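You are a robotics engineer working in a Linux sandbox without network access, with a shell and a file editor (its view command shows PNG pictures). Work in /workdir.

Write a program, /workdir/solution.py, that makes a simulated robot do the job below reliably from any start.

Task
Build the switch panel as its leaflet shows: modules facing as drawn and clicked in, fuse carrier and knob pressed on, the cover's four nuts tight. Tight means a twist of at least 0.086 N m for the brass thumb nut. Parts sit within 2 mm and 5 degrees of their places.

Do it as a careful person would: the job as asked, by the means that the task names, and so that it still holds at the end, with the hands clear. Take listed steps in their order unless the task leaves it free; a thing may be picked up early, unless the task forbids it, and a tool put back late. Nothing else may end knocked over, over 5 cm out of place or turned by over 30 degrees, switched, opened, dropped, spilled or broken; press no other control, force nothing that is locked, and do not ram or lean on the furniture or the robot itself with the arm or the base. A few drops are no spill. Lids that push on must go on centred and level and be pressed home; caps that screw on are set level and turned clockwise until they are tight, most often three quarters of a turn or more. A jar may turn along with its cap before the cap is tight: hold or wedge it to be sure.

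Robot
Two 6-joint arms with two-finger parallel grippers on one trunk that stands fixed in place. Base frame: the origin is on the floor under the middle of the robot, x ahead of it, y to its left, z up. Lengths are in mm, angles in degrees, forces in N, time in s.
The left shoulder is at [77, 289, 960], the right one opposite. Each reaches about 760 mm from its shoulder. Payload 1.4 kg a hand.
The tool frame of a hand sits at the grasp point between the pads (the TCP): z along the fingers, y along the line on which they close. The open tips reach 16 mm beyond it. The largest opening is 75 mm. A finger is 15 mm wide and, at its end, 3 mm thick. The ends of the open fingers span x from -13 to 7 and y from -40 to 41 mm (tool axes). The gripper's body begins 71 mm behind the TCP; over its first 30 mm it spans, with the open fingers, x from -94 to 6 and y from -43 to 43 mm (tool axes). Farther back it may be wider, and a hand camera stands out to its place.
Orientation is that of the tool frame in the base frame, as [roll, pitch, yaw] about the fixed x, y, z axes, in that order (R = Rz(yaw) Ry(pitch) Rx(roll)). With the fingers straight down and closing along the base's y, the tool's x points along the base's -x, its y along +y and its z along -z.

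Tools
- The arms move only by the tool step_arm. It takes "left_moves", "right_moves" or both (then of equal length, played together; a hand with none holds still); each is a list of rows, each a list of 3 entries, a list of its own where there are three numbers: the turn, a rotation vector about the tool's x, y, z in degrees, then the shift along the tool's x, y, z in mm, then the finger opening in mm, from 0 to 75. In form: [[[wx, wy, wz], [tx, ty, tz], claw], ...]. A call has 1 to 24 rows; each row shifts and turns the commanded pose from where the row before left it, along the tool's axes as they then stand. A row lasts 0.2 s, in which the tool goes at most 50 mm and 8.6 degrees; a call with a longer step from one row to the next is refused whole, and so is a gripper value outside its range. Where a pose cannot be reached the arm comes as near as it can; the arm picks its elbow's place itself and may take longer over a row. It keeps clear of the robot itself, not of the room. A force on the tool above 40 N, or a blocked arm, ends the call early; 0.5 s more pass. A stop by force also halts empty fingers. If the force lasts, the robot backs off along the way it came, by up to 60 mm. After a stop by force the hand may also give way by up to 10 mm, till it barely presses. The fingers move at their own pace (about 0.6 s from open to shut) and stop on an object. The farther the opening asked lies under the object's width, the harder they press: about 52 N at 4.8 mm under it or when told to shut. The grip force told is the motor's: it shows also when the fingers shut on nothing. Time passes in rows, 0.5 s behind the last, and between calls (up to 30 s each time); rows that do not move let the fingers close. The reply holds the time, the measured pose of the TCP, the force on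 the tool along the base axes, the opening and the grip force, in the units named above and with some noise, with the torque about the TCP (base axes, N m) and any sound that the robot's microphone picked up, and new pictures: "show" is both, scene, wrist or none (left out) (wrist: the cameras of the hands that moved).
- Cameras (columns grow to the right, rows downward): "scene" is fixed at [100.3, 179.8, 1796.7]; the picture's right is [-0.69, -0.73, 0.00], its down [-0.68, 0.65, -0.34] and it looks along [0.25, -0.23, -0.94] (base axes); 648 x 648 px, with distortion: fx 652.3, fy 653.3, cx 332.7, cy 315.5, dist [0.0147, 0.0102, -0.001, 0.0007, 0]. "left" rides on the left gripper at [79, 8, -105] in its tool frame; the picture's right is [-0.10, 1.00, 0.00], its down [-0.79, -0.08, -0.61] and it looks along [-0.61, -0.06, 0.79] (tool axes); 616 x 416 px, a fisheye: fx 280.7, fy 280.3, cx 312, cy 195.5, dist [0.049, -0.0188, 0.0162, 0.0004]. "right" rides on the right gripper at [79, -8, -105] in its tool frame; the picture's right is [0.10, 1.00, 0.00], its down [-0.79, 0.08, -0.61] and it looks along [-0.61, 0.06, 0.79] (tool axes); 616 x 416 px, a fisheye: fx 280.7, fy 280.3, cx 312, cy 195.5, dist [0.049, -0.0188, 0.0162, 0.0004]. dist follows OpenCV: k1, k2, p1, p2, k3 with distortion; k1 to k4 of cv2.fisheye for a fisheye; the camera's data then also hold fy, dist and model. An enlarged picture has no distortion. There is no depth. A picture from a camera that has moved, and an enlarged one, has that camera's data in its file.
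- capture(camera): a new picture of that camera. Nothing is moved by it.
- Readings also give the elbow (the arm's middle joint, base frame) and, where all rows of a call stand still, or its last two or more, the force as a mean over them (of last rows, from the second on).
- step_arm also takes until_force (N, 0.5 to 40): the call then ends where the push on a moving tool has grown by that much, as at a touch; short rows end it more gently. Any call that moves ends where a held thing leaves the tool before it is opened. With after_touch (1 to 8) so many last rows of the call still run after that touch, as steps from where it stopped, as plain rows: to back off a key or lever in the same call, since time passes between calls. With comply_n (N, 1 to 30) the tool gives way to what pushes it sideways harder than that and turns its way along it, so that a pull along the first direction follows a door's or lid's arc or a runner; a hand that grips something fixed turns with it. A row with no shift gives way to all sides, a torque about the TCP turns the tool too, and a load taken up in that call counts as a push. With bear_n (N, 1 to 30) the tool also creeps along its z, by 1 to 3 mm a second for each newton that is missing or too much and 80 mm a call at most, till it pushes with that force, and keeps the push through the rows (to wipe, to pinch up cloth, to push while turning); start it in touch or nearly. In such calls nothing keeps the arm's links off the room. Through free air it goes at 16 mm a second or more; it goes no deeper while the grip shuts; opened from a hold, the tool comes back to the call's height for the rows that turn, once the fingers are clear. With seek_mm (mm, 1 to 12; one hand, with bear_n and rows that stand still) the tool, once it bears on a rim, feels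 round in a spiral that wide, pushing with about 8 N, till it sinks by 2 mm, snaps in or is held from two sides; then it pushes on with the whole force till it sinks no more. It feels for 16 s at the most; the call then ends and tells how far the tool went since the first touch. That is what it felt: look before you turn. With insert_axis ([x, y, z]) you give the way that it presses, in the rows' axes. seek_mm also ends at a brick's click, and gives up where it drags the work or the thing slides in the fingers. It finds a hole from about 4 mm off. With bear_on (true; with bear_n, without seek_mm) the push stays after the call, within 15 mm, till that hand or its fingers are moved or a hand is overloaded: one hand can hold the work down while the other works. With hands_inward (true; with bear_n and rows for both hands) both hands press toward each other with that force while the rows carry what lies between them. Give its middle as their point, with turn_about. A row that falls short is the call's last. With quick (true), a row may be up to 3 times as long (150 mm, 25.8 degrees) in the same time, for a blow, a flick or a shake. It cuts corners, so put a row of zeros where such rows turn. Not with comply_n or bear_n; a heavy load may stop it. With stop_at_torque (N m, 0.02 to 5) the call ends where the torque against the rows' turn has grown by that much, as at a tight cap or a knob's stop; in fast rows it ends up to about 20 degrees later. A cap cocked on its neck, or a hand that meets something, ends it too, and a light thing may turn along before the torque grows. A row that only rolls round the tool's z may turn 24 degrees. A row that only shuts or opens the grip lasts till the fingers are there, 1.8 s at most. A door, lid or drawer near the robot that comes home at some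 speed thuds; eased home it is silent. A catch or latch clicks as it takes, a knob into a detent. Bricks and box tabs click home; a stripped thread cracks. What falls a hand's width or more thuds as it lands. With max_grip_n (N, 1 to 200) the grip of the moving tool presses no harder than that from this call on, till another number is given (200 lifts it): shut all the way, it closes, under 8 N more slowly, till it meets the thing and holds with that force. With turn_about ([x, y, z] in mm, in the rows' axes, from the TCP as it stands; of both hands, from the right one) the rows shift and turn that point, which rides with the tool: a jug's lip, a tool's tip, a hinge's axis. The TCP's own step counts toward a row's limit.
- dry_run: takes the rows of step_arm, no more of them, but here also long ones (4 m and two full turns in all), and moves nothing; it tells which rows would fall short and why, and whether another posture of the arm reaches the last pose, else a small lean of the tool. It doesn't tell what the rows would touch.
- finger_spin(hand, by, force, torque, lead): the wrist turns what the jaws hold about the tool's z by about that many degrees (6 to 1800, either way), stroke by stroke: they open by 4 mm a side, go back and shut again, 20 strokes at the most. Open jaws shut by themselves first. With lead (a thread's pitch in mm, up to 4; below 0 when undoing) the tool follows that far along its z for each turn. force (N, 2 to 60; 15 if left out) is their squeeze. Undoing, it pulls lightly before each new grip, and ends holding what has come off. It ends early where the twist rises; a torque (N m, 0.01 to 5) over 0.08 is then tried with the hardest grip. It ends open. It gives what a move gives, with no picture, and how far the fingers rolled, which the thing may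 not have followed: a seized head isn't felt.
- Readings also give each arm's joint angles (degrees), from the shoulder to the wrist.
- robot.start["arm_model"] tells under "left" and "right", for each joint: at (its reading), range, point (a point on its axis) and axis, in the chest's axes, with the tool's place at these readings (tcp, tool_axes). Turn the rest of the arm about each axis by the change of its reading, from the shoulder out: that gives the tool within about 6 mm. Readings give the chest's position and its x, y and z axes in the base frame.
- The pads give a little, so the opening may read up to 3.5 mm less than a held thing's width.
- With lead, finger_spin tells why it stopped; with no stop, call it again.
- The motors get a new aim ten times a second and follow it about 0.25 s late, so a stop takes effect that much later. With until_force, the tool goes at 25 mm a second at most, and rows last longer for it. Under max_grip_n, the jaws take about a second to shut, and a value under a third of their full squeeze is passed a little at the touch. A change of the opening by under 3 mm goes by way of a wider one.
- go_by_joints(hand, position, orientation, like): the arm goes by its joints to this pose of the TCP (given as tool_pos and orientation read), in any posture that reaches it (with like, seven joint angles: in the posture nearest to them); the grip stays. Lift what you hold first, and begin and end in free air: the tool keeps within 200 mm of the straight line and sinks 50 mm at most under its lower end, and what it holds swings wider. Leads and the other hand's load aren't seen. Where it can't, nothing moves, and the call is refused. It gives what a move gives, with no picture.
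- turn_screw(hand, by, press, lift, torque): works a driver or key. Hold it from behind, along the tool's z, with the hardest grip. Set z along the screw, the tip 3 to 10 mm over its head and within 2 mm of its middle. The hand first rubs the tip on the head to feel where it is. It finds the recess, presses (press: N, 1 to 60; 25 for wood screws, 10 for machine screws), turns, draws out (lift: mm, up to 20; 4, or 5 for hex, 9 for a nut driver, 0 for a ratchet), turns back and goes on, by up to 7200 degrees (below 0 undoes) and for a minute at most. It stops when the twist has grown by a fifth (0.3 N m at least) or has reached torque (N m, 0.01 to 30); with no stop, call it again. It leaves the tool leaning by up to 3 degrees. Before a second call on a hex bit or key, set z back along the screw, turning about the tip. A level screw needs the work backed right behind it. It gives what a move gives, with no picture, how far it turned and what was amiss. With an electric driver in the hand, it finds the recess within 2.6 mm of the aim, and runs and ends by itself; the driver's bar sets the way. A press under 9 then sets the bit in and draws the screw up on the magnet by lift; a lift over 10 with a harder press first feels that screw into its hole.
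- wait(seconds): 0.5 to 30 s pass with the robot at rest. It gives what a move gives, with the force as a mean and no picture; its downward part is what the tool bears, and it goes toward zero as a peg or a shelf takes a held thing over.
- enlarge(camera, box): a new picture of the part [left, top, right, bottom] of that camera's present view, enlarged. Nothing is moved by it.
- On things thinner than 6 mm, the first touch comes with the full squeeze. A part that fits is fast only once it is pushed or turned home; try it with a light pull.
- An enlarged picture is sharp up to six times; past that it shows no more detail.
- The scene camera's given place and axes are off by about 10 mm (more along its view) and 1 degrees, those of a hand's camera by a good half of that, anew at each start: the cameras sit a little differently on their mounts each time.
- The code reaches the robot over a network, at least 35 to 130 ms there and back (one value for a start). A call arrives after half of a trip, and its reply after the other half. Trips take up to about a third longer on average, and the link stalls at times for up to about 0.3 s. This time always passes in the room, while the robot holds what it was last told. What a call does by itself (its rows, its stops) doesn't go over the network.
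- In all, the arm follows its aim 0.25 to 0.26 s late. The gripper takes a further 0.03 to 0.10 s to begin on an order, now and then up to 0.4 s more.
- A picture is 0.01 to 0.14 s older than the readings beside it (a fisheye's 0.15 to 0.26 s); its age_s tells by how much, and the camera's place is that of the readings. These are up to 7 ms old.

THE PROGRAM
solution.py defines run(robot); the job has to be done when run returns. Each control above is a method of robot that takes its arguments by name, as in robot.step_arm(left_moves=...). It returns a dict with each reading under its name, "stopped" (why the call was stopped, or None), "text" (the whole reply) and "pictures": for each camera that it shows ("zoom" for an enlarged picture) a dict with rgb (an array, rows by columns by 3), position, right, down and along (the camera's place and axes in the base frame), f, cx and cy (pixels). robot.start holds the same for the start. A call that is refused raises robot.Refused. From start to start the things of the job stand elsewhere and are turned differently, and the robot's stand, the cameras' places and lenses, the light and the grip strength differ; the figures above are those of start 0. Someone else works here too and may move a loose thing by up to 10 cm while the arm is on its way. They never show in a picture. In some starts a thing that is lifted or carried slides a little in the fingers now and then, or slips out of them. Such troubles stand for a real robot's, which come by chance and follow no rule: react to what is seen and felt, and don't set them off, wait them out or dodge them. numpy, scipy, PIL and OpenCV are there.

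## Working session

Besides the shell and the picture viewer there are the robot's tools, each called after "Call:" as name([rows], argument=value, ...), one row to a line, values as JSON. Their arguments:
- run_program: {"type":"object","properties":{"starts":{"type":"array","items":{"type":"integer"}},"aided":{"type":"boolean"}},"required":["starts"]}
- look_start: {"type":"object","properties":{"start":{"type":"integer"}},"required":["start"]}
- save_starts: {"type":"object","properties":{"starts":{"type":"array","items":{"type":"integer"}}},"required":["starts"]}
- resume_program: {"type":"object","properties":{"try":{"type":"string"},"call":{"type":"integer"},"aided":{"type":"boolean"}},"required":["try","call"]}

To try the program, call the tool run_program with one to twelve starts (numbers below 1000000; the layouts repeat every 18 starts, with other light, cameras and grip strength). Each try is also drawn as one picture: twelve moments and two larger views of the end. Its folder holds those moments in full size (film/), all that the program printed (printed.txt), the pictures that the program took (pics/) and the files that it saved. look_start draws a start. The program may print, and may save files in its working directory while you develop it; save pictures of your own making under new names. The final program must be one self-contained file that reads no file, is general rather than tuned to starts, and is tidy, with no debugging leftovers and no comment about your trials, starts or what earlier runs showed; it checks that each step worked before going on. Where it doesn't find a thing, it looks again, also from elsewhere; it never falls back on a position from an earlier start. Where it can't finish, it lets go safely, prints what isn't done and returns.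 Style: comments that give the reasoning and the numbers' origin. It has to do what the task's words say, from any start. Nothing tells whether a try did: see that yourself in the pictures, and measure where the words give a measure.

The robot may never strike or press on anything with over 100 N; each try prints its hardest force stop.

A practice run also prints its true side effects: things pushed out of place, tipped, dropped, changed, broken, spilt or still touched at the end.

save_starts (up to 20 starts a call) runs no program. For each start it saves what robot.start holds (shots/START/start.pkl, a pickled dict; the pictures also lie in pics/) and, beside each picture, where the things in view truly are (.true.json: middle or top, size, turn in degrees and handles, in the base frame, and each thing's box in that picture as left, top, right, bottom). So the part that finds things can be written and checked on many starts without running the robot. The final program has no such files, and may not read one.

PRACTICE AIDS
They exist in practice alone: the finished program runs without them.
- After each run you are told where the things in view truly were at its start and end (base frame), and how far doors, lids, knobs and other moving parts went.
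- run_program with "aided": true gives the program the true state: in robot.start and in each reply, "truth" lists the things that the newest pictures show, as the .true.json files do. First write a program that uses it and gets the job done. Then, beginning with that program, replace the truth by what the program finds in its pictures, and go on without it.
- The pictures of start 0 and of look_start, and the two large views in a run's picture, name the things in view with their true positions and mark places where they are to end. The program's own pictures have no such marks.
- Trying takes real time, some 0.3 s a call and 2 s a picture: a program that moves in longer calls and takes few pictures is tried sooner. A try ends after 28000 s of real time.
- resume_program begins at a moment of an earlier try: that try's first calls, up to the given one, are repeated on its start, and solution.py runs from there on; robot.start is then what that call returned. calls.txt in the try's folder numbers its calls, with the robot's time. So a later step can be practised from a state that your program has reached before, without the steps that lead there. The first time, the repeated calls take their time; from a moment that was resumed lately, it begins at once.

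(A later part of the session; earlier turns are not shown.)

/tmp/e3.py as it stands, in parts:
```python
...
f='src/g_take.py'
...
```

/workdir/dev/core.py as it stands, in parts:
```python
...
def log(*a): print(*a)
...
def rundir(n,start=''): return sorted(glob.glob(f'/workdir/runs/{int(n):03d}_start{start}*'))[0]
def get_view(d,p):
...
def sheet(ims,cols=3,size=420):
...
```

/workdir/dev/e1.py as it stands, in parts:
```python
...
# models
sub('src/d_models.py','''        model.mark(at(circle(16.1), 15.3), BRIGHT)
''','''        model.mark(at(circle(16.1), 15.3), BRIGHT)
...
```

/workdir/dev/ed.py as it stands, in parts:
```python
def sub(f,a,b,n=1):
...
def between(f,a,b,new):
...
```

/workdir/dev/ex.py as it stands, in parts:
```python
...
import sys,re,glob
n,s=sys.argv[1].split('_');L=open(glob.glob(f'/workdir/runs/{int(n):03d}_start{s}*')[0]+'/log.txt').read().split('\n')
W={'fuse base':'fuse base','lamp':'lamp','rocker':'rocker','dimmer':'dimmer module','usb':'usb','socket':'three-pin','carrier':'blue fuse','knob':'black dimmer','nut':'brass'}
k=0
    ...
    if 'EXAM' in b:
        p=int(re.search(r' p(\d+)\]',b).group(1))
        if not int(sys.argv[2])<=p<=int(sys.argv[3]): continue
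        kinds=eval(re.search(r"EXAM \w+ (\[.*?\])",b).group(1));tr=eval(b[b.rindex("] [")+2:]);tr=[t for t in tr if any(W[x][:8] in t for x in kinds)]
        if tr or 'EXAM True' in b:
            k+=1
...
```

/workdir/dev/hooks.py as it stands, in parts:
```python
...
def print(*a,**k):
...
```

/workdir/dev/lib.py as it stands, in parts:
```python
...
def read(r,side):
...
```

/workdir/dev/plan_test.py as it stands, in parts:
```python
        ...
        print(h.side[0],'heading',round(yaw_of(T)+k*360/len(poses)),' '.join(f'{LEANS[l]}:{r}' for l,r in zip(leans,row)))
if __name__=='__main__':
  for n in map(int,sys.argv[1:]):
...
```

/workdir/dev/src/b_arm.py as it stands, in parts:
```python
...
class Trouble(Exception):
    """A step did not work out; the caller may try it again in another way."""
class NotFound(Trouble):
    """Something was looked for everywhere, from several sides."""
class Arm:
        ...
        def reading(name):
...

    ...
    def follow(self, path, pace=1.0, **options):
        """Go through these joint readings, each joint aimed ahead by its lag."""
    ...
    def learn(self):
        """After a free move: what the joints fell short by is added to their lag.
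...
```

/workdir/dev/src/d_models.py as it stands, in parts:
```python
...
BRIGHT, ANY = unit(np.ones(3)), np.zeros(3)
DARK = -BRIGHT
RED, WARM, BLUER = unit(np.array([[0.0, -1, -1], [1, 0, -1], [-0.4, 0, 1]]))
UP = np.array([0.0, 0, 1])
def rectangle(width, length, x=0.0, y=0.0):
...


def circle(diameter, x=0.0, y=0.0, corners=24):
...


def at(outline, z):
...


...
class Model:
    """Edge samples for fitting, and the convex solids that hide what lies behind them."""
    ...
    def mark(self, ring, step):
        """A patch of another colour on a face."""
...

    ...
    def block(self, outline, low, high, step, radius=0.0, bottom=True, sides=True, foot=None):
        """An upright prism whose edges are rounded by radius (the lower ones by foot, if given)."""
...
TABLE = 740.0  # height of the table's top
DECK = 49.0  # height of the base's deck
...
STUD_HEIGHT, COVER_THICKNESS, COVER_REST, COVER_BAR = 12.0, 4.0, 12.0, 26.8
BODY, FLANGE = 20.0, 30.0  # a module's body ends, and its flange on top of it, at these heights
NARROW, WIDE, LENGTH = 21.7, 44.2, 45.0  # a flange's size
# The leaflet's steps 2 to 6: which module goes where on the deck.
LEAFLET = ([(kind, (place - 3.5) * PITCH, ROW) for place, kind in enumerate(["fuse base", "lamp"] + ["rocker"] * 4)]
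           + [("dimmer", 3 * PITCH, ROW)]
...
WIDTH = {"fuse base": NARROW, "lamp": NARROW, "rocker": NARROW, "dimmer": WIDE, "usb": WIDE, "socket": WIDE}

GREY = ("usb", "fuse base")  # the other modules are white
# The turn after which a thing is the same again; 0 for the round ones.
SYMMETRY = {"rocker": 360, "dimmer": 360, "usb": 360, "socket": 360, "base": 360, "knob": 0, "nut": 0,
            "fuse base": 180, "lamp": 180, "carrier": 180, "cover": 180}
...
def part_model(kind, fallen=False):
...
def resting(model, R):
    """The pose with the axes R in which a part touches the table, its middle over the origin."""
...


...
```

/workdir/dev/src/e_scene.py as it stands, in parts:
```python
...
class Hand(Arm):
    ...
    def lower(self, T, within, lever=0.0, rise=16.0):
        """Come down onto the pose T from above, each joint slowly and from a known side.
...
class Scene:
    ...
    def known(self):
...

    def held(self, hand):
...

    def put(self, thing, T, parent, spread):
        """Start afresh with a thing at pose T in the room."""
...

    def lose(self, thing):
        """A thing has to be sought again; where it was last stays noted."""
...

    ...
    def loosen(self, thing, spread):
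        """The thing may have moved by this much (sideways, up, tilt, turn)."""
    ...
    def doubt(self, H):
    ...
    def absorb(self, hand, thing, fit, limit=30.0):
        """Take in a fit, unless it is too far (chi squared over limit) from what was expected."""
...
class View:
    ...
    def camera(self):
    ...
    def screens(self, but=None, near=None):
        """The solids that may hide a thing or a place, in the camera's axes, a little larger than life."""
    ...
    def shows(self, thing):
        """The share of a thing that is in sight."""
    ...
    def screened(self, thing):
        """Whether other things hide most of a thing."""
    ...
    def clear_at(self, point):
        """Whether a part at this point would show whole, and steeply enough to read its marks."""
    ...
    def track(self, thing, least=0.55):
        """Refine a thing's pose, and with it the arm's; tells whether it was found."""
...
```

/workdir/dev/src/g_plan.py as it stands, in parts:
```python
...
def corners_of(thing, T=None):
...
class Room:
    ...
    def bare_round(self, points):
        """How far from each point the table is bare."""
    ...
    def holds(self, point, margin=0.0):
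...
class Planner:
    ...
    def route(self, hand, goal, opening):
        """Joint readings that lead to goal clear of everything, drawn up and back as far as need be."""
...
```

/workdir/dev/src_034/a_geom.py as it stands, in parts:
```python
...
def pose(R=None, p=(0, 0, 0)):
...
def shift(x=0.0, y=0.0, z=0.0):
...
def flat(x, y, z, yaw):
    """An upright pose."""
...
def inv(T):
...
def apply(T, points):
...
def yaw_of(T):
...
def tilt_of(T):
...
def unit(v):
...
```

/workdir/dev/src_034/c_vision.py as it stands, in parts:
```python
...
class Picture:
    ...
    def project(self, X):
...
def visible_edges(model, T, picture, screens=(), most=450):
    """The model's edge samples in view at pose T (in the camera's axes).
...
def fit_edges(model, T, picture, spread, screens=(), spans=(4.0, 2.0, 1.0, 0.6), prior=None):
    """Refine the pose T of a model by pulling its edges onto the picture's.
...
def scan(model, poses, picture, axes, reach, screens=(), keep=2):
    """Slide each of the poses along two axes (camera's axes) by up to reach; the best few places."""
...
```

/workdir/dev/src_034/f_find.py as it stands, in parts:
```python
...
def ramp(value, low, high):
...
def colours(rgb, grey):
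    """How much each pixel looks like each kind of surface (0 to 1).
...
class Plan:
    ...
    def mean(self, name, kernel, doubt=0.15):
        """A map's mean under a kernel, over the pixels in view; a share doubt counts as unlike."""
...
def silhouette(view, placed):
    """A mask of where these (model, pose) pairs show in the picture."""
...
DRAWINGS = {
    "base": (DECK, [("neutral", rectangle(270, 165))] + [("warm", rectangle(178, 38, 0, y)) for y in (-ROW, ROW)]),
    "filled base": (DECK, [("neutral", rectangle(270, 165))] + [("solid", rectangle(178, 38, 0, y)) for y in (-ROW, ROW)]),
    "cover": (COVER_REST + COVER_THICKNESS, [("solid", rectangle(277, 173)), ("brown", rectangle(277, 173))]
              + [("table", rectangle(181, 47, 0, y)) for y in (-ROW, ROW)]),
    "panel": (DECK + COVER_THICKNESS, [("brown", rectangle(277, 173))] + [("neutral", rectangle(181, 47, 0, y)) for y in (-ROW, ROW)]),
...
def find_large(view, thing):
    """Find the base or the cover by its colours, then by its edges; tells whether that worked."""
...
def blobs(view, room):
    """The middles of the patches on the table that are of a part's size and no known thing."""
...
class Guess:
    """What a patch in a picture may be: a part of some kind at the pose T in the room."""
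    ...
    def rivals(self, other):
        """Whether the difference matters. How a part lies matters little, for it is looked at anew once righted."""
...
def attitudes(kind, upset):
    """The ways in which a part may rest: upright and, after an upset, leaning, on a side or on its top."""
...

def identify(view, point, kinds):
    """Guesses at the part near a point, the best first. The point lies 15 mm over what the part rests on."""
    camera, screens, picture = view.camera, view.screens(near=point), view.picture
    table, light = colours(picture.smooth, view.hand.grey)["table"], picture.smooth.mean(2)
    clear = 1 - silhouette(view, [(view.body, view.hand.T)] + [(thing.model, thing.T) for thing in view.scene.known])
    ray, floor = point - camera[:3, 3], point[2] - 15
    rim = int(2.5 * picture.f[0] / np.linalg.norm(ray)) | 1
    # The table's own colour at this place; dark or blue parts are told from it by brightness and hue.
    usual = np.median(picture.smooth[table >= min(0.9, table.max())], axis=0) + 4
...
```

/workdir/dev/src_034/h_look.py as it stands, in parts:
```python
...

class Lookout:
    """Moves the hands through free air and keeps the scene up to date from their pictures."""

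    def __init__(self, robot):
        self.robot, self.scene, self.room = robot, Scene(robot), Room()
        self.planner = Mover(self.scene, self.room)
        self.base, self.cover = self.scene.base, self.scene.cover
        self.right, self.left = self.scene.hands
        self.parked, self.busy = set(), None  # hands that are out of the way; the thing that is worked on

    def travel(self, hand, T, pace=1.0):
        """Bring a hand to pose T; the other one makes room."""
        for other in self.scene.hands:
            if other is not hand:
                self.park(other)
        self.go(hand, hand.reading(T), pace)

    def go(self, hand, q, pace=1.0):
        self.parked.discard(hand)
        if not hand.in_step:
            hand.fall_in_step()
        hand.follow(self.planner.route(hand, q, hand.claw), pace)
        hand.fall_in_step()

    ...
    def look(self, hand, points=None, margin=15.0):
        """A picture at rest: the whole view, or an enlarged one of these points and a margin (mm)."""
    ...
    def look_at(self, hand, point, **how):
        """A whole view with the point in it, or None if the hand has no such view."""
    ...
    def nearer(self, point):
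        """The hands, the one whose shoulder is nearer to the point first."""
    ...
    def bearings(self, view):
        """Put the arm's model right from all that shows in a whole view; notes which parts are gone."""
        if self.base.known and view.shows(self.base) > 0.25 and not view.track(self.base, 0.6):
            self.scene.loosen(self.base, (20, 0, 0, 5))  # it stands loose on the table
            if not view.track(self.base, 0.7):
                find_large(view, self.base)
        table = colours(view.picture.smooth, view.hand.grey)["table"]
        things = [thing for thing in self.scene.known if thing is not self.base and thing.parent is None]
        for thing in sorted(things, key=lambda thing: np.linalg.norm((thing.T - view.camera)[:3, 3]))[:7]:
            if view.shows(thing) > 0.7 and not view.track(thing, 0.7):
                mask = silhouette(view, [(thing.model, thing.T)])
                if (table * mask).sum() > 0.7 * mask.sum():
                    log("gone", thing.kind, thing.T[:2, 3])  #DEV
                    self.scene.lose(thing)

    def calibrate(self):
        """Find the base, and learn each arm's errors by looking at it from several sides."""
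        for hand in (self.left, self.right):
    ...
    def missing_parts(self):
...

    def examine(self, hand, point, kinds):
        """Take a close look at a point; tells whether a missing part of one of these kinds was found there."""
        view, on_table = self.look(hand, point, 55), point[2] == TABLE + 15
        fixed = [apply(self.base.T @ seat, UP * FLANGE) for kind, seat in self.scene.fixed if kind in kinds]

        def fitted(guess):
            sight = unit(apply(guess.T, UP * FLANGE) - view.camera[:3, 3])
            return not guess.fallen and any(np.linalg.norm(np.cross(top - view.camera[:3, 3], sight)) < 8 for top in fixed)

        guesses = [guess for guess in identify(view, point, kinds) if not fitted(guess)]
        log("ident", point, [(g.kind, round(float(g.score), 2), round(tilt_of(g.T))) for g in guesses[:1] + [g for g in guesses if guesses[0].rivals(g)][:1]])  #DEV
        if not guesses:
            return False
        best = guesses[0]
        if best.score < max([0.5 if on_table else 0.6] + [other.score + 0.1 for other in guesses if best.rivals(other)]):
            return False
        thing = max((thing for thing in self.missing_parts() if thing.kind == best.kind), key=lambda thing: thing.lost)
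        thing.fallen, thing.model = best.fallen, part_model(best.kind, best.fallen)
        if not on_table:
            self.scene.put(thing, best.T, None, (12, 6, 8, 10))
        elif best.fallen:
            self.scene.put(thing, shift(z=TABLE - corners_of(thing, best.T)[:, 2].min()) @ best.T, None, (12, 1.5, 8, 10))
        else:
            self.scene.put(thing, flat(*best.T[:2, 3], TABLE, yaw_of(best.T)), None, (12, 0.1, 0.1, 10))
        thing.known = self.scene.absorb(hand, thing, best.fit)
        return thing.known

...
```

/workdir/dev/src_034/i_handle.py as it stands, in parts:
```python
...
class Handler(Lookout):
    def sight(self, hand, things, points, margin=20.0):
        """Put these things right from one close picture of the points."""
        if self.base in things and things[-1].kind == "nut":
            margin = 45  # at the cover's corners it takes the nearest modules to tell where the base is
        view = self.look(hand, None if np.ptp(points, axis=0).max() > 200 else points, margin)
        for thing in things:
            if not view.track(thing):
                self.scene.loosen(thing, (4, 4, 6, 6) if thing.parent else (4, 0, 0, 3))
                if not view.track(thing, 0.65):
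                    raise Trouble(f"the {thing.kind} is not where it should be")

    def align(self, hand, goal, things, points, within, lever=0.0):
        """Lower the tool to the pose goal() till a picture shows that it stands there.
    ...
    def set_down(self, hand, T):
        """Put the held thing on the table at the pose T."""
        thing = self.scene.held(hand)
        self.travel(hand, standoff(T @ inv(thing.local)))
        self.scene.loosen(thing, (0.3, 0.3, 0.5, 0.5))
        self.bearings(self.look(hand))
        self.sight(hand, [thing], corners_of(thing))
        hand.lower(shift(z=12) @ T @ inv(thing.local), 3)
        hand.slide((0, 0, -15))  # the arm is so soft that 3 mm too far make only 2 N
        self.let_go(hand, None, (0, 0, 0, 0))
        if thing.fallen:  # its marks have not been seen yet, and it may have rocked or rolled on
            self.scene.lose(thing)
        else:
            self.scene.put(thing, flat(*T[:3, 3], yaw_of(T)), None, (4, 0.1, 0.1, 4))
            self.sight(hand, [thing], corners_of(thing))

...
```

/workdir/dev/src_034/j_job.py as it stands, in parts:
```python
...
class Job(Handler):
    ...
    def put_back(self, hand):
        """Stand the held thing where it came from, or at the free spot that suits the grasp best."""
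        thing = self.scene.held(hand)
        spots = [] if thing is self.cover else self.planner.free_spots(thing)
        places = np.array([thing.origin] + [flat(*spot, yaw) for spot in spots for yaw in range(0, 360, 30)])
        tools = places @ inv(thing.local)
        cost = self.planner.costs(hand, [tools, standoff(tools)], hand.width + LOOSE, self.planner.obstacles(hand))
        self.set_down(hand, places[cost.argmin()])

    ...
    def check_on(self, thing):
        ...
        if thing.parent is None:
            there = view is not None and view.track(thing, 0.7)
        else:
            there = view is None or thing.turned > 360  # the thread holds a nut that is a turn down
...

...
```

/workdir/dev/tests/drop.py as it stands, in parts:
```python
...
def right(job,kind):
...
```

```bash
cd /workdir/dev; cat > e2.py <<'E'
from ed import *
between('src/f_find.py','def identify(view',None,'''class Inspection:
    """A close picture of a point 15 mm over the table or some top, with guesses at the part that lies there."""

    def __init__(self, view, point, kinds):
        self.point, self.picture, self.camera, self.screens = point, view.picture, view.camera, view.screens(near=point)
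        self.maps, self.light = colours(self.picture.smooth, view.hand.grey), self.picture.smooth.mean(2)
        self.maps["dark"] = ramp(self.light / view.hand.grey.mean(), 2.4, 1.6) * (1 - self.maps["warm"])
        self.clear = 1 - silhouette(view, [(view.body, view.hand.T)] + [(thing.model, thing.T) for thing in view.scene.known])
        # The table's own colour at this place; dark or blue parts are told from it by brightness and hue.
        table = self.maps["table"]
        self.usual = np.median(self.picture.smooth[table >= min(0.9, table.max())], axis=0) + 4
        ratio = (self.picture.smooth + 4) / self.usual
        self.bare = table * ramp(ratio.mean(2), 0.5, 0.75) * ramp(ratio[..., 2] / ratio[..., 0], 1.3, 1.15)
        guesses = [guess for kind in kinds for R in attitudes(kind, kind in view.scene.upset) for guess in self.try_out(kind, R)]
        self.guesses = sorted(guesses, key=lambda guess: -guess.score)

    def try_out(self, kind, R):
        """The best places and turns for a kind of part that rests with the axes R."""
        stands, ray = tilt_of(R) == 0, self.point - self.camera[:3, 3]
        model = part_model(kind, not stands)
        rest = shift(z=self.point[2] - 15 - TABLE) @ resting(model, R)
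        x, y, _ = self.point + ray * (apply(rest, UP * model.height / 2)[2] - self.point[2]) / ray[2]
        # The outline is sought first; the marks then tell which of its equal turns is right.
        period = 90 if WIDTH.get(kind) == WIDE else min(180, SYMMETRY[kind])
        poses = [inv(self.camera) @ flat(x, y, 0, yaw) @ rest for yaw in range(0, 360 if tilt_of(R) % 180 else max(period, 1), 10)]
        return [self.rate(kind, model, T @ flat(0, 0, 0, yaw), (6, 6, 6, 2, 2, 8) if stands else (6, 6, 6, 12, 12, 12))
                for _, T in scan(model, poses, self.picture, self.camera[:2, :3], 22, self.screens, 1)
                for yaw in (range(0, SYMMETRY[kind], period) if period else (0,))]

    def check(self, guess):
        """Hold a guess from another picture against this one."""
        model, T = part_model(guess.kind, guess.fallen), inv(self.camera) @ guess.T
        for _, T in scan(model, [T], self.picture, np.linalg.svd(T[None, :3, 3])[2][1:], 14, self.screens, 1):
            break
        return self.rate(guess.kind, model, T, (5, 5, 5, 6, 6, 6))

    def rate(self, kind, model, T, spread):
        """Fit a part from the pose T on, and judge it by its edges and colours."""
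        fit = fit_edges(model, T, self.picture, spread, self.screens, (3.5, 2, 1.2, 0.8, 0.6))
        T, inner = self.camera @ fit.T, silhouette(self, [(model, self.camera @ fit.T)])
        # A part leans only where something props it.
        score = fit.share * np.sqrt(fit.details) * (0.85 if 15 < tilt_of(T) < 65 else 1)

        def share(values, mask=inner):
            return (values * mask).sum() / (mask.sum() + 1)

        if kind in HUES:
            score *= ramp(share(self.maps[HUES[kind]]), 0.1, 0.35)
        if self.point[2] == TABLE + 15:  # it covers the table, which shows round it; a white module that stands looks white
            rim = int(2.5 * self.picture.f[0] / np.linalg.norm(fit.T[:3, 3])) | 1
            outer = (cv2.dilate(inner, np.ones((3 * rim, 3 * rim))) - cv2.dilate(inner, np.ones((rim, rim)))) * self.clear
            score *= share((1 - self.bare) * self.clear) * ramp(share(self.maps["table"], outer), 0.2, 0.6)
            white = share(self.light > 1.5 * self.usual.mean())
            if tilt_of(T) < 30 and kind in WIDTH and kind != "fuse base":
                score *= ramp(white, 0.35, 0.15) if kind == "usb" else ramp(white, 0.05, 0.2)
        return Guess(score, kind, fit, T)


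def agreed(inspections):
    """The guesses that hold in all these pictures, each put where its lines of sight meet; the best first."""
    guesses, eyes = [], np.array([one.camera[:3, 3] for one in inspections])
    for source, guess in [(source, guess) for source in inspections for guess in source.guesses[:5]]:
        checks = [guess if one is source else one.check(guess) for one in inspections]
        scores, middle = np.array([check.score for check in checks]) + 1e-6, UP * part_model(guess.kind).height / 2
        spots = np.array([apply(check.T, middle) for check in checks])
        # A picture tells a place some seven times better across its line of sight than along it.
        weights = np.array([np.eye(3) - 0.98 * np.outer(ray, ray) for ray in unit(spots - eyes)])
        place = np.linalg.solve(weights.sum(0), np.einsum("kij,kj->i", weights, spots))
        miss = np.sqrt(np.einsum("ki,kij,kj->k", spots - place, weights, spots - place)).max()
        turned = Rotation.from_matrix([check.T[:3, :3] for check in checks])
        R = turned.mean(scores)
        apart = np.degrees((R.inv() * turned).magnitude()).max()
        score = np.exp(np.log(scores).mean()) * ramp(miss, 7, 3) * ramp(apart, 18, 6)
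        guesses.append(Guess(score, guess.kind, checks[-1].fit, pose(R.as_matrix(), place - R.apply(middle))))
    return sorted(guesses, key=lambda guess: -guess.score)
''')
sub('src/d_models.py','''GREY = ("usb", "fuse base")  # the other modules are white
''','''GREY = ("usb", "fuse base")  # the other modules are white
HUES = {"carrier": "blue", "knob": "dark", "nut": "yellow"}
''')
between('src/h_look.py','    def examine(self',None,'''    def examine(self, hand, point, earlier=()):
        """Take a close look at a point for a missing part. Gives the inspections so far if that stays in doubt."""
        on_table = point[2] == TABLE + 15
        kinds = dict.fromkeys(thing.kind for thing in self.missing_parts() if on_table or thing.lost)
        looks = [*earlier, Inspection(self.look(hand, point, 55), point, kinds)]
        eye = looks[-1].camera[:3, 3]

        def fitted(guess):
            top = UP * part_model(guess.kind).height
            tops = [apply(self.base.T @ seat, top) for kind, seat in self.scene.fixed if kind == guess.kind]
            return not guess.fallen and any(np.linalg.norm(np.cross(one - eye, unit(apply(guess.T, top) - eye))) < 8 for one in tops)

        guesses = [guess for guess in (agreed(looks) if earlier else looks[0].guesses) if not fitted(guess)]
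        log("ident", len(looks), point, [(g.kind, round(float(g.score), 2), round(tilt_of(g.T))) for g in guesses[:1] + [g for g in guesses if guesses[0].rivals(g)][:1]])  #DEV
        if not guesses or guesses[0].score < (0.27 if on_table else 0.33):
            return []
        best = guesses[0]
        lead = best.score - max([0] + [other.score for other in guesses if best.rivals(other)])
        if earlier:
            sure = best.score > (0.36 if on_table else 0.45) and lead > 0.12 - 0.03 * len(looks)
        else:  # one picture does for a part that plainly stands on the table
            sure = on_table and not best.fallen and best.score > 0.5 and lead > 0.1
        return [] if sure and self.adopt(hand, best, bool(earlier)) else looks

    def adopt(self, hand, guess, height_known):
        """Take a guess for one of the missing parts; tells whether the latest picture bears that out."""
        thing = max((thing for thing in self.missing_parts() if thing.kind == guess.kind), key=lambda thing: thing.lost)
        thing.fallen, thing.model, last = guess.fallen, part_model(guess.kind, guess.fallen), thing.local
        over = corners_of(thing, guess.T)[:, 2].min() - TABLE
        if height_known and over > 7:
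            self.scene.put(thing, guess.T, None, (4, 3, 5, 6))
        elif guess.fallen:
            self.scene.put(thing, shift(z=-over) @ guess.T, None, (6, 1.5, 5, 6))
        else:
            self.scene.put(thing, flat(*guess.T[:2, 3], TABLE, yaw_of(guess.T)), None, (12, 0.1, 0.1, 10))
        if not self.scene.absorb(hand, thing, guess.fit):
            thing.known, thing.local = False, last
        return thing.known

    def unexplained(self, point):
        return any(self.missing_parts()) and all(np.linalg.norm((thing.T[:3, 3] - point)[:2]) > 22
                                                 for thing in self.scene.known if thing.kind not in DRAWINGS)

    def take_stock(self, view, near, tops):
        """Identify what a whole view shows clearly near a place, and at the points in tops; gives the other patches."""
        def distance(point):
            return np.linalg.norm(point[:2] - near[:2])

        patches, doubts = sorted(blobs(view, self.room), key=distance), []
        for point in patches + tops:
            if self.unexplained(point) and distance(point) < 190 and view.clear_at(point):
                doubts += [self.examine(view.hand, point)]
        for looks in sorted(filter(None, doubts), key=lambda looks: -looks[0].guesses[0].score):
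            point = np.r_[apply(looks[0].guesses[0].T, UP * 12)[:2], looks[0].point[2]]
            while 0 < len(looks) < 3 and self.unexplained(point):
                other = self.look_at(view.hand, point, unlike=[look.camera for look in looks])
                if other is None:
                    break
                self.bearings(other)
                looks = self.examine(view.hand, point, looks)
        return [point for point in patches if self.unexplained(point)]

    def search(self, wanted):
        """Look where the wanted things were last and then all over the table, till they are known."""
        def distance(place):
            return min((np.linalg.norm(place[:2] - other) for other in last), default=np.inf)

        last = [thing.T[:2, 3] for thing in wanted if thing.lost]
        sweep = [(self.room.corner + offset, []) for offset in
                 ((200, -130), (170, -290), (60, -470), (110, -650), (110, -830), (320, -830), (320, -700), (330, -130))]
        # A part that has fallen on the base or the cover makes no patch; it is sought there point by point.
        for thing, height in ((self.base, DECK + 5), (self.cover, COVER_THICKNESS)):
            if thing in self.scene.known and any(one.lost and one is not self.cover for one in wanted):
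                sweep += [(apply(thing.T, (x, 0, 0))[:2], [apply(thing.T, (x + dx, y, height + 15)) for dx in (-22, 22) for y in (-62, -21, 21, 62)])
                          for x in (-88, 0, 88)]
        sweep.sort(key=lambda entry: distance(entry[0]) + 100 * bool(entry[1]))
        for turned, self.room.right_end in ((0, -530), (50, -600), (-50, -650)):
            places, visited = [(place, side, []) for side in (turned, turned - 50) for place in last], []
            places += [(place, turned, tops) for place, tops in sweep]
            while places and not all(thing.known for thing in wanted):
                place, side, tops = places.pop(0)
                view = self.look_at(self.nearer(place)[0], place, turned=side)
                if view is None:
                    continue
                visited.append(place)
                self.bearings(view)
                if not self.cover.known:
                    find_large(view, self.cover)
                for point in self.take_stock(view, place, tops):
                    # What lies near the place where a thing was lost is looked at first.
                    first = distance(point) < 200
                    planned = visited + [entry[0] for entry in places if not first]
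                    if self.room.holds(point, 15) and all(np.linalg.norm(point[:2] - other) > 45 for other in planned):
                        places.insert(0 if first else len(places), (point[:2], turned, []))
                        visited.append(point[:2])
        missing = [thing.kind for thing in wanted if not thing.known]
        if missing:
            raise NotFound("not found: " + ", ".join(missing))
''')
sub('src/h_look.py','''                    self.scene.lose(thing)

    def calibrate''','''                    self.scene.lose(thing)
        self.room.learn(view)

    def calibrate''')
sub('src/h_look.py','''        hand.follow(self.planner.route(hand, q, hand.claw), pace)
''','''        hand.follow(self.planner.route(hand, q, hand.claw), CARRYING if self.scene.held(hand) else 1.0)
''')
sub('src/h_look.py','def travel(self, hand, T, pace=1.0):','def travel(self, hand, T):')
sub('src/h_look.py','self.go(hand, hand.reading(T), pace)','self.go(hand, hand.reading(T))')
sub('src/h_look.py','def go(self, hand, q, pace=1.0):','def go(self, hand, q):')
sub('src/h_look.py','''class Lookout:''','''CARRYING = 0.5  # loads go at this share of full speed: about 100 mm a second


class Lookout:''')
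# sight
sub('src/i_handle.py','''        for thing in things:
            if not view.track(thing):
                self.scene.loosen(thing, (4, 4, 6, 6) if thing.parent else (4, 0, 0, 3))
''','''        for thing in things:
            if thing.parent is None and thing is not self.base and view.screened(thing):  # then its neighbours guide the hand
                if sum(view.track(other, 0.65) for other in self.scene.known if other is not thing and view.shows(other) > 0.3):
                    continue
            if not view.track(thing):
                self.scene.loosen(thing, (4, 4, 6, 6) if thing.parent or thing.fallen else (4, 0, 0, 3))
''')
sub('src/i_handle.py','''        self.bearings(self.look(hand))
        self.sight(hand, [thing], corners_of(thing))
        hand.lower(''','''        self.bearings(self.look(hand))
        if T is not thing.origin and self.room.bare_round(T[:3, 3]) < 18:
            raise Trouble(f"the place for the {thing.kind} is not free")
        self.sight(hand, [thing], corners_of(thing))
        thing.moves += 1
        hand.lower(''')
sub('src/j_job.py','''        places = np.array([thing.origin] + [flat(*spot, yaw) for spot in spots for yaw in range(0, 360, 30)])
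        tools = places @ inv(thing.local)
''','''        places = [thing.origin] + [flat(*spot, yaw) for spot in spots for yaw in range(0, 360, 30)]
        tools = np.array(places) @ inv(thing.local)
''')
sub('src/j_job.py','''            there = view is not None and view.track(thing, 0.7)
''','''            there = view is not None and thing.known and not thing.fallen and view.track(thing, 0.7)
            there = there and (thing is self.cover or self.look(hand, corners_of(thing)).track(thing, 0.7))
''')
E
python3 e2.py; cat > ident_test.py <<'E'
# two-view identification on the EXAM views of run 034
from core import *
import re
W={'fuse base':'grey fuse','lamp':'red pilot','rocker':'rocker','dimmer':'dimmer module','usb':'usb','socket':'three-pin','carrier':'blue fuse','knob':'black dimmer','nut':'brass'}
def exams(st):
    d=rundir(34,st);out=[]
    for b in open(d+'/log.txt').read().split('\n'):
        if 'EXAM' in b:
            p=int(re.search(r' p(\d+)\]',b).group(1));kinds=eval(re.search(r"EXAM \w+ (\[.*?\])",b).group(1))
            pt=np.array(re.search(r"\] \[([-\d\. ]+)\] \[",b).group(1).split(),float)
            tr=eval(b[b.rindex("] [")+2:]);out.append((p,kinds,pt,[t for t in tr if any(W[x][:8] in t for x in kinds)],'EXAM True' in b))
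    return d,out
if __name__=='__main__':
  for st in sys.argv[1:]:
    d,E=exams(st);groups={}
    for e in E:
        if e[3] and 'tilt 0 ' not in e[3][0]:
            c=np.array(re.search(r"\[([-\d\. ]+)\]",e[3][0]).group(1).split(),float)
            if np.linalg.norm(c[:2]-e[2][:2])<28: groups.setdefault(e[3][0],[]).append(e)
    for t,es in groups.items():
        looks=[]
        for e in es[:12]:
            v=get_view(d,e[0]);ray=unit(v.camera[:3,3]-e[2])
            if all(np.degrees(np.linalg.norm(ray-unit(l.camera[:3,3]-e[2])))>17 for l in looks):
                looks.append(Inspection(v,e[2],e[1]));looks[-1].p=e[0]
            if len(looks)==3: break
        if len(looks)<2: continue
        def top(G): return ' '.join(f'{g.kind[:4]} {g.score:.2f}/{tilt_of(g.T):.0f}' for g in G[:1]+[g for g in G if G[0].rivals(g)][:1])
        print(st,re.sub(' +',' ',t),[l.p for l in looks],'single',[top(l.guesses) for l in looks])
        for n in range(2,len(looks)+1):
            G=agreed(looks[:n]);g=G[0];print('     ',top(G),apply(g.T,UP*part_model(g.kind).height/2).round(),flush=True)
E
(timeout 500 python3 ident_test.py 42 43 44 45 46 47 > v/o1.txt 2>&1 &  timeout 500 python3 ident_test.py 48 49 50 51 52 53 > v/o2.txt 2>&1; wait); cat v/o1.txt v/o2.txt | cut -c1-220
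```

```text
42 rocker switch [442. -49. 785.] tilt 77 yaw -174.0 foot 17 [124, 132, 153] single ['rock 0.48/151 rock 0.12/1', 'rock 0.47/83 rock 0.20/3', 'rock 0.38/173 rock 0.19/2']
      rock 0.31/157 [443. -23. 798.]
      rock 0.31/169 [443. -21. 794.]
43 red pilot lamp [421. 361. 750.] tilt 85 yaw -91.0 foot -2 [107, 204] single ['lamp 0.39/176 lamp 0.07/6', 'lamp 0.95/82 lamp 0.05/0']
      lamp 0.53/83 lamp 0.05/4 [429. 360. 751.]
44 brass thumb nu [501. 226. 749.] tilt 90 yaw 117.0 foot -4 [114, 119, 196] single ['nut 0.48/73 nut 0.45/2', 'nut 0.29/85 nut 0.26/1', 'nut 0.56/44 nut 0.44/2']
      nut 0.40/1 nut 0.36/71 [495. 230. 744.]
      nut 0.44/2 nut 0.33/86 [494. 230. 745.]
44 brass thumb nu [402. 40. 749.] tilt 90 yaw 59.0 foot -4 [208, 211] single ['nut 0.37/66 nut 0.35/1', 'nut 0.28/0 nut 0.27/84']
      nut 0.49/89 nut 0.32/0 [396.  42. 750.]
44 black dimmer k [ 547. -281. 747.] tilt 180 yaw 103.0 foot 0 [257, 272] single ['knob 0.64/174 knob 0.13/1', 'knob 0.66/178 knob 0.14/0']
      knob 0.63/178 knob 0.13/2 [ 538. -276.  750.]
44 rocker switch [540. 22. 799.] tilt 85 yaw -134.0 foot 46 [362, 450] single ['rock 0.53/85 rock 0.19/1', 'rock 0.69/85 rock 0.33/3']
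      rock 0.60/85 rock 0.19/2 [530.  24. 797.]
47 blue fuse carr [ 450. -285. 748.] tilt 90 yaw 114.0 foot 0 [80, 156] single ['carr 0.45/78 carr 0.39/0', 'carr 0.54/83 carr 0.26/0']
      carr 0.45/85 carr 0.32/1 [ 443. -284.  748.]
49 red pilot lamp [ 360. -302. 750.] tilt 85 yaw 20.0 foot -2 [109, 144, 235] single ['lamp 0.57/79 lamp 0.09/2', 'lamp 0.41/169 lamp 0.06/3', 'lamp 0.41/41 lamp 0.03/0']
      lamp 0.43/168 [ 346. -300.  746.]
      lamp 0.44/81 [ 354. -299.  749.]
49 red pilot lamp [ 417. -177. 762.] tilt 22 yaw 67.0 foot -2 [404, 409] single ['lamp 0.29/141 lamp 0.24/0', 'lamp 0.53/39 lamp 0.47/1']
      lamp 0.46/30 [ 413. -175.  763.]
50 rocker switch [ 468. -474. 768.] tilt 85 yaw 76.0 foot 15 [172, 287, 348] single ['rock 0.58/84 rock 0.01/0', 'rock 0.53/85 rock 0.01/1', 'rock 0.22/76 rock 0.00/1']
      rock 0.55/84 [ 470. -475.  765.]
      rock 0.53/84 [ 470. -475.  767.]
51 red pilot lamp [ 524. -362. 750.] tilt 85 yaw -91.0 foot -2 [159, 161] single ['lamp 0.35/120 lamp 0.06/1', 'lamp 0.48/85 lamp 0.20/2']
      lamp 0.31/85 lamp 0.06/2 [ 529. -358.  750.]
53 blue fuse carr [ 325. -321. 748.] tilt 90 yaw 75.0 foot 0 [109, 111] single ['carr 0.81/89 carr 0.67/1', 'carr 0.91/92 carr 0.31/0']
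      carr 0.86/91 carr 0.50/2 [ 349. -319.  749.]
53 blue fuse carr [ 327. -319. 748.] tilt 90 yaw 76.0 foot 0 [118, 123] single ['carr 0.74/89 carr 0.67/1', 'carr 0.88/91 carr 0.34/0']
      carr 0.81/90 carr 0.50/2 [ 350. -317.  749.]
53 blue fuse carr [ 327. -318. 748.] tilt 90 yaw 76.0 foot 0 [130, 132] single ['carr 0.79/89 carr 0.66/1', 'carr 0.89/92 carr 0.34/0']
      carr 0.84/91 carr 0.51/2 [ 351. -316.  748.]
53 red pilot lamp [270. 43. 761.] tilt 78 yaw 154.0 foot -4 [164, 201] single ['lamp 0.14/79 lamp 0.00/2', 'lamp 0.70/79 lamp 0.16/3']
      lamp 0.39/79 lamp 0.01/3 [290.  43. 763.]
```

```bash
cd /workdir/dev; cat > t8.py <<'E'
from ident_test import *
def gshow(l,g):
    im=(255*(l.picture.rgb/255.)**.7).astype(np.uint8);m=part_model(g.kind,g.fallen)
    for u in l.picture.project(apply(g.fit.T,visible_edges(m,g.fit.T,l.picture,l.screens)[0])): cv2.circle(im,(int(u[0]*8),int(u[1]*8)),10,(0,255,0),-1,cv2.LINE_AA,3)
    c=l.picture.project(apply(g.fit.T,UP*m.height/2)).astype(int);r=int(45*l.picture.f[0]/np.linalg.norm(g.fit.T[:3,3]))
    im=np.pad(im,((r,r),(r,r),(0,0)))[c[1]:c[1]+2*r,c[0]:c[0]+2*r]
    return im
if __name__=='__main__':
  ims=[]
  for a in sys.argv[1:]:
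    st,p=a.split(':');d,E=exams(st)
    e=next(e for e in E if e[0]==int(p));l=Inspection(get_view(d,p),e[2],e[1]);g=l.guesses[0]
    print(a,[(round(float(g.score),2),round(tilt_of(g.T)),round(g.fit.share,2),round(g.fit.details,2)) for g in l.guesses[:3]]);ims.append(gshow(l,g))
  sheet(ims,4,290)
E
python3 t8.py 44:114 44:119 44:196 44:208 49:109 49:144 49:235 43:107 42:124 42:132 51:159 51:161 && echo ok
```

```text
44:114 [(0.48, 73, np.float64(0.6), np.float64(0.64)), (0.45, 2, np.float64(0.59), np.float64(0.59)), (0.4, 149, np.float64(0.51), np.float64(0.62))]
44:119 [(0.29, 85, np.float64(0.46), np.float64(0.43)), (0.26, 1, np.float64(0.41), np.float64(0.43)), (0.24, 47, np.float64(0.45), np.float64(0.46))]
44:196 [(0.56, 44, np.float64(0.76), np.float64(0.75)), (0.44, 2, np.float64(0.58), np.float64(0.58)), (0.4, 173, np.float64(0.51), np.float64(0.61))]
44:208 [(0.37, 66, np.float64(0.53), np.float64(0.49)), (0.36, 40, np.float64(0.56), np.float64(0.57)), (0.35, 1, np.float64(0.5), np.float64(0.51))]
49:109 [(0.57, 79, np.float64(0.65), np.float64(0.79)), (0.41, 164, np.float64(0.58), np.float64(0.67)), (0.37, 179, np.float64(0.53), np.float64(0.67))]
49:144 [(0.41, 169, np.float64(0.6), np.float64(0.67)), (0.33, 85, np.float64(0.77), np.float64(0.19)), (0.32, 151, np.float64(0.44), np.float64(0.67))]
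49:235 [(0.41, 41, np.float64(0.58), np.float64(0.72)), (0.36, 85, np.float64(0.81), np.float64(0.2)), (0.33, 89, np.float64(0.48), np.float64(0.67))]
43:107 [(0.39, 176, np.float64(0.54), np.float64(0.67)), (0.32, 87, np.float64(0.41), np.float64(0.67)), (0.3, 85, np.float64(0.73), np.float64(0.17))]
42:124 [(0.48, 151, np.float64(0.59), np.float64(0.67)), (0.48, 151, np.float64(0.59), np.float64(0.67)), (0.48, 168, np.float64(0.59), np.float64(0.67))]
42:132 [(0.47, 83, np.float64(0.57), np.float64(0.67)), (0.47, 83, np.float64(0.57), np.float64(0.67)), (0.31, 83, np.float64(0.38), np.float64(0.67))]
51:159 [(0.35, 120, np.float64(0.5), np.float64(0.81)), (0.24, 172, np.float64(0.38), np.float64(0.67)), (0.2, 85, np.float64(0.79), np.float64(0.07))]
51:161 [(0.48, 85, np.float64(0.81), np.float64(0.38)), (0.2, 2, np.float64(0.38), np.float64(0.38)), (0.19, 146, np.float64(0.4), np.float64(0.67))]
ok
```

View /workdir/dev/v/a.png

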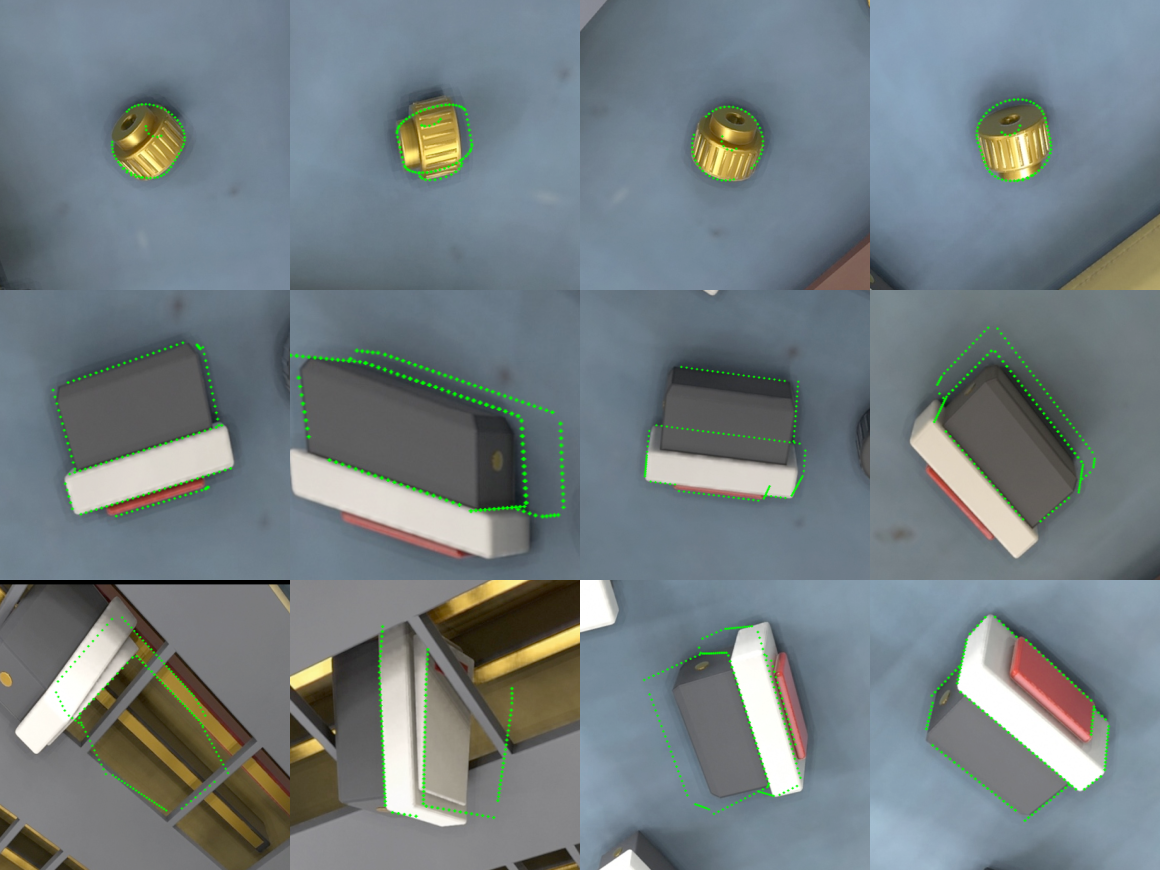

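```bash
cd /workdir/dev; cat > t9.py <<'E'
from t8 import *
L=[]
for a in '49:109 49:144 49:235 43:107 43:204 51:159 51:161 53:201'.split():
    st,p=a.split(':');d,E=exams(st);e=next(e for e in E if e[0]==int(p));l=Inspection(get_view(d,p),e[2],['lamp'])
    g=max((g for g in l.guesses if 70<tilt_of(g.T)<100),key=lambda g:g.fit.share);L.append((l,g))
for w,ln,h,r in [(14.5,27.1,3,.8),(14.5,27.1,2.5,.8),(14.5,27.1,2,.8),(14.5,27.1,1.5,.8),(14,26.5,2,.4),(14,26,2,.4),(15,28,2,.8),(14,26.5,2.5,.8)]:
    m=Model();m.block(rectangle(NARROW,LENGTH),BODY,FLANGE,BRIGHT,1.1);b=rectangle(NARROW-3.2,38);m.block(b,0,BODY,DARK,foot=3.);m.mark(at(b[::-1],BODY),DARK);m.detail=True
    m.block(rectangle(w,ln),FLANGE-2,FLANGE+h,RED,r,bottom=False,sides=False)
    F=[fit_edges(m,g.fit.T,l.picture,(6,6,6,12,12,12),(),(2,1.2,.8,.6)) for l,g in L]
    print(w,ln,h,r,np.array([f.share for f in F]),np.array([f.details for f in F]))
sheet([gshow(l,g) for l,g in L],4,290)
E
python3 t9.py && echo ok
```

```text
14.5 27.1 3 0.8 [0.93 0.76 0.81 0.73 0.99 0.79 0.81 0.82] [0.97 0.19 0.15 0.17 0.97 0.07 0.38 0.97]
14.5 27.1 2.5 0.8 [0.91 0.77 0.8  0.76 0.99 0.81 0.91 0.81] [0.65 0.2  0.1  0.39 0.97 0.21 0.93 0.86]
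14.5 27.1 2 0.8 [0.79 0.77 0.8  0.8  0.86 0.8  0.75 0.78] [0.68 0.13 0.1  0.77 0.38 0.17 0.07 0.66]
14.5 27.1 1.5 0.8 [0.73 0.85 0.88 0.75 0.86 0.81 0.67 0.78] [0.95 0.86 0.67 0.2  0.38 0.24 0.07 0.66]
14 26.5 2 0.4 [0.72 0.76 0.8  0.81 0.84 0.8  0.75 0.74] [0.54 0.09 0.1  0.82 0.28 0.17 0.07 0.45]
14 26 2 0.4 [0.81 0.77 0.8  0.81 0.79 0.79 0.74 0.73] [0.85 0.13 0.1  0.82 0.07 0.17 0.07 0.45]
15 28 2 0.8 [0.83 0.77 0.8  0.81 0.9  0.79 0.79 0.83] [0.65 0.17 0.1  0.83 0.6  0.17 0.3  0.97]
14 26.5 2.5 0.8 [0.81 0.77 0.81 0.77 0.85 0.81 0.87 0.74] [0.57 0.17 0.1  0.64 0.32 0.18 0.71 0.46]
ok
```

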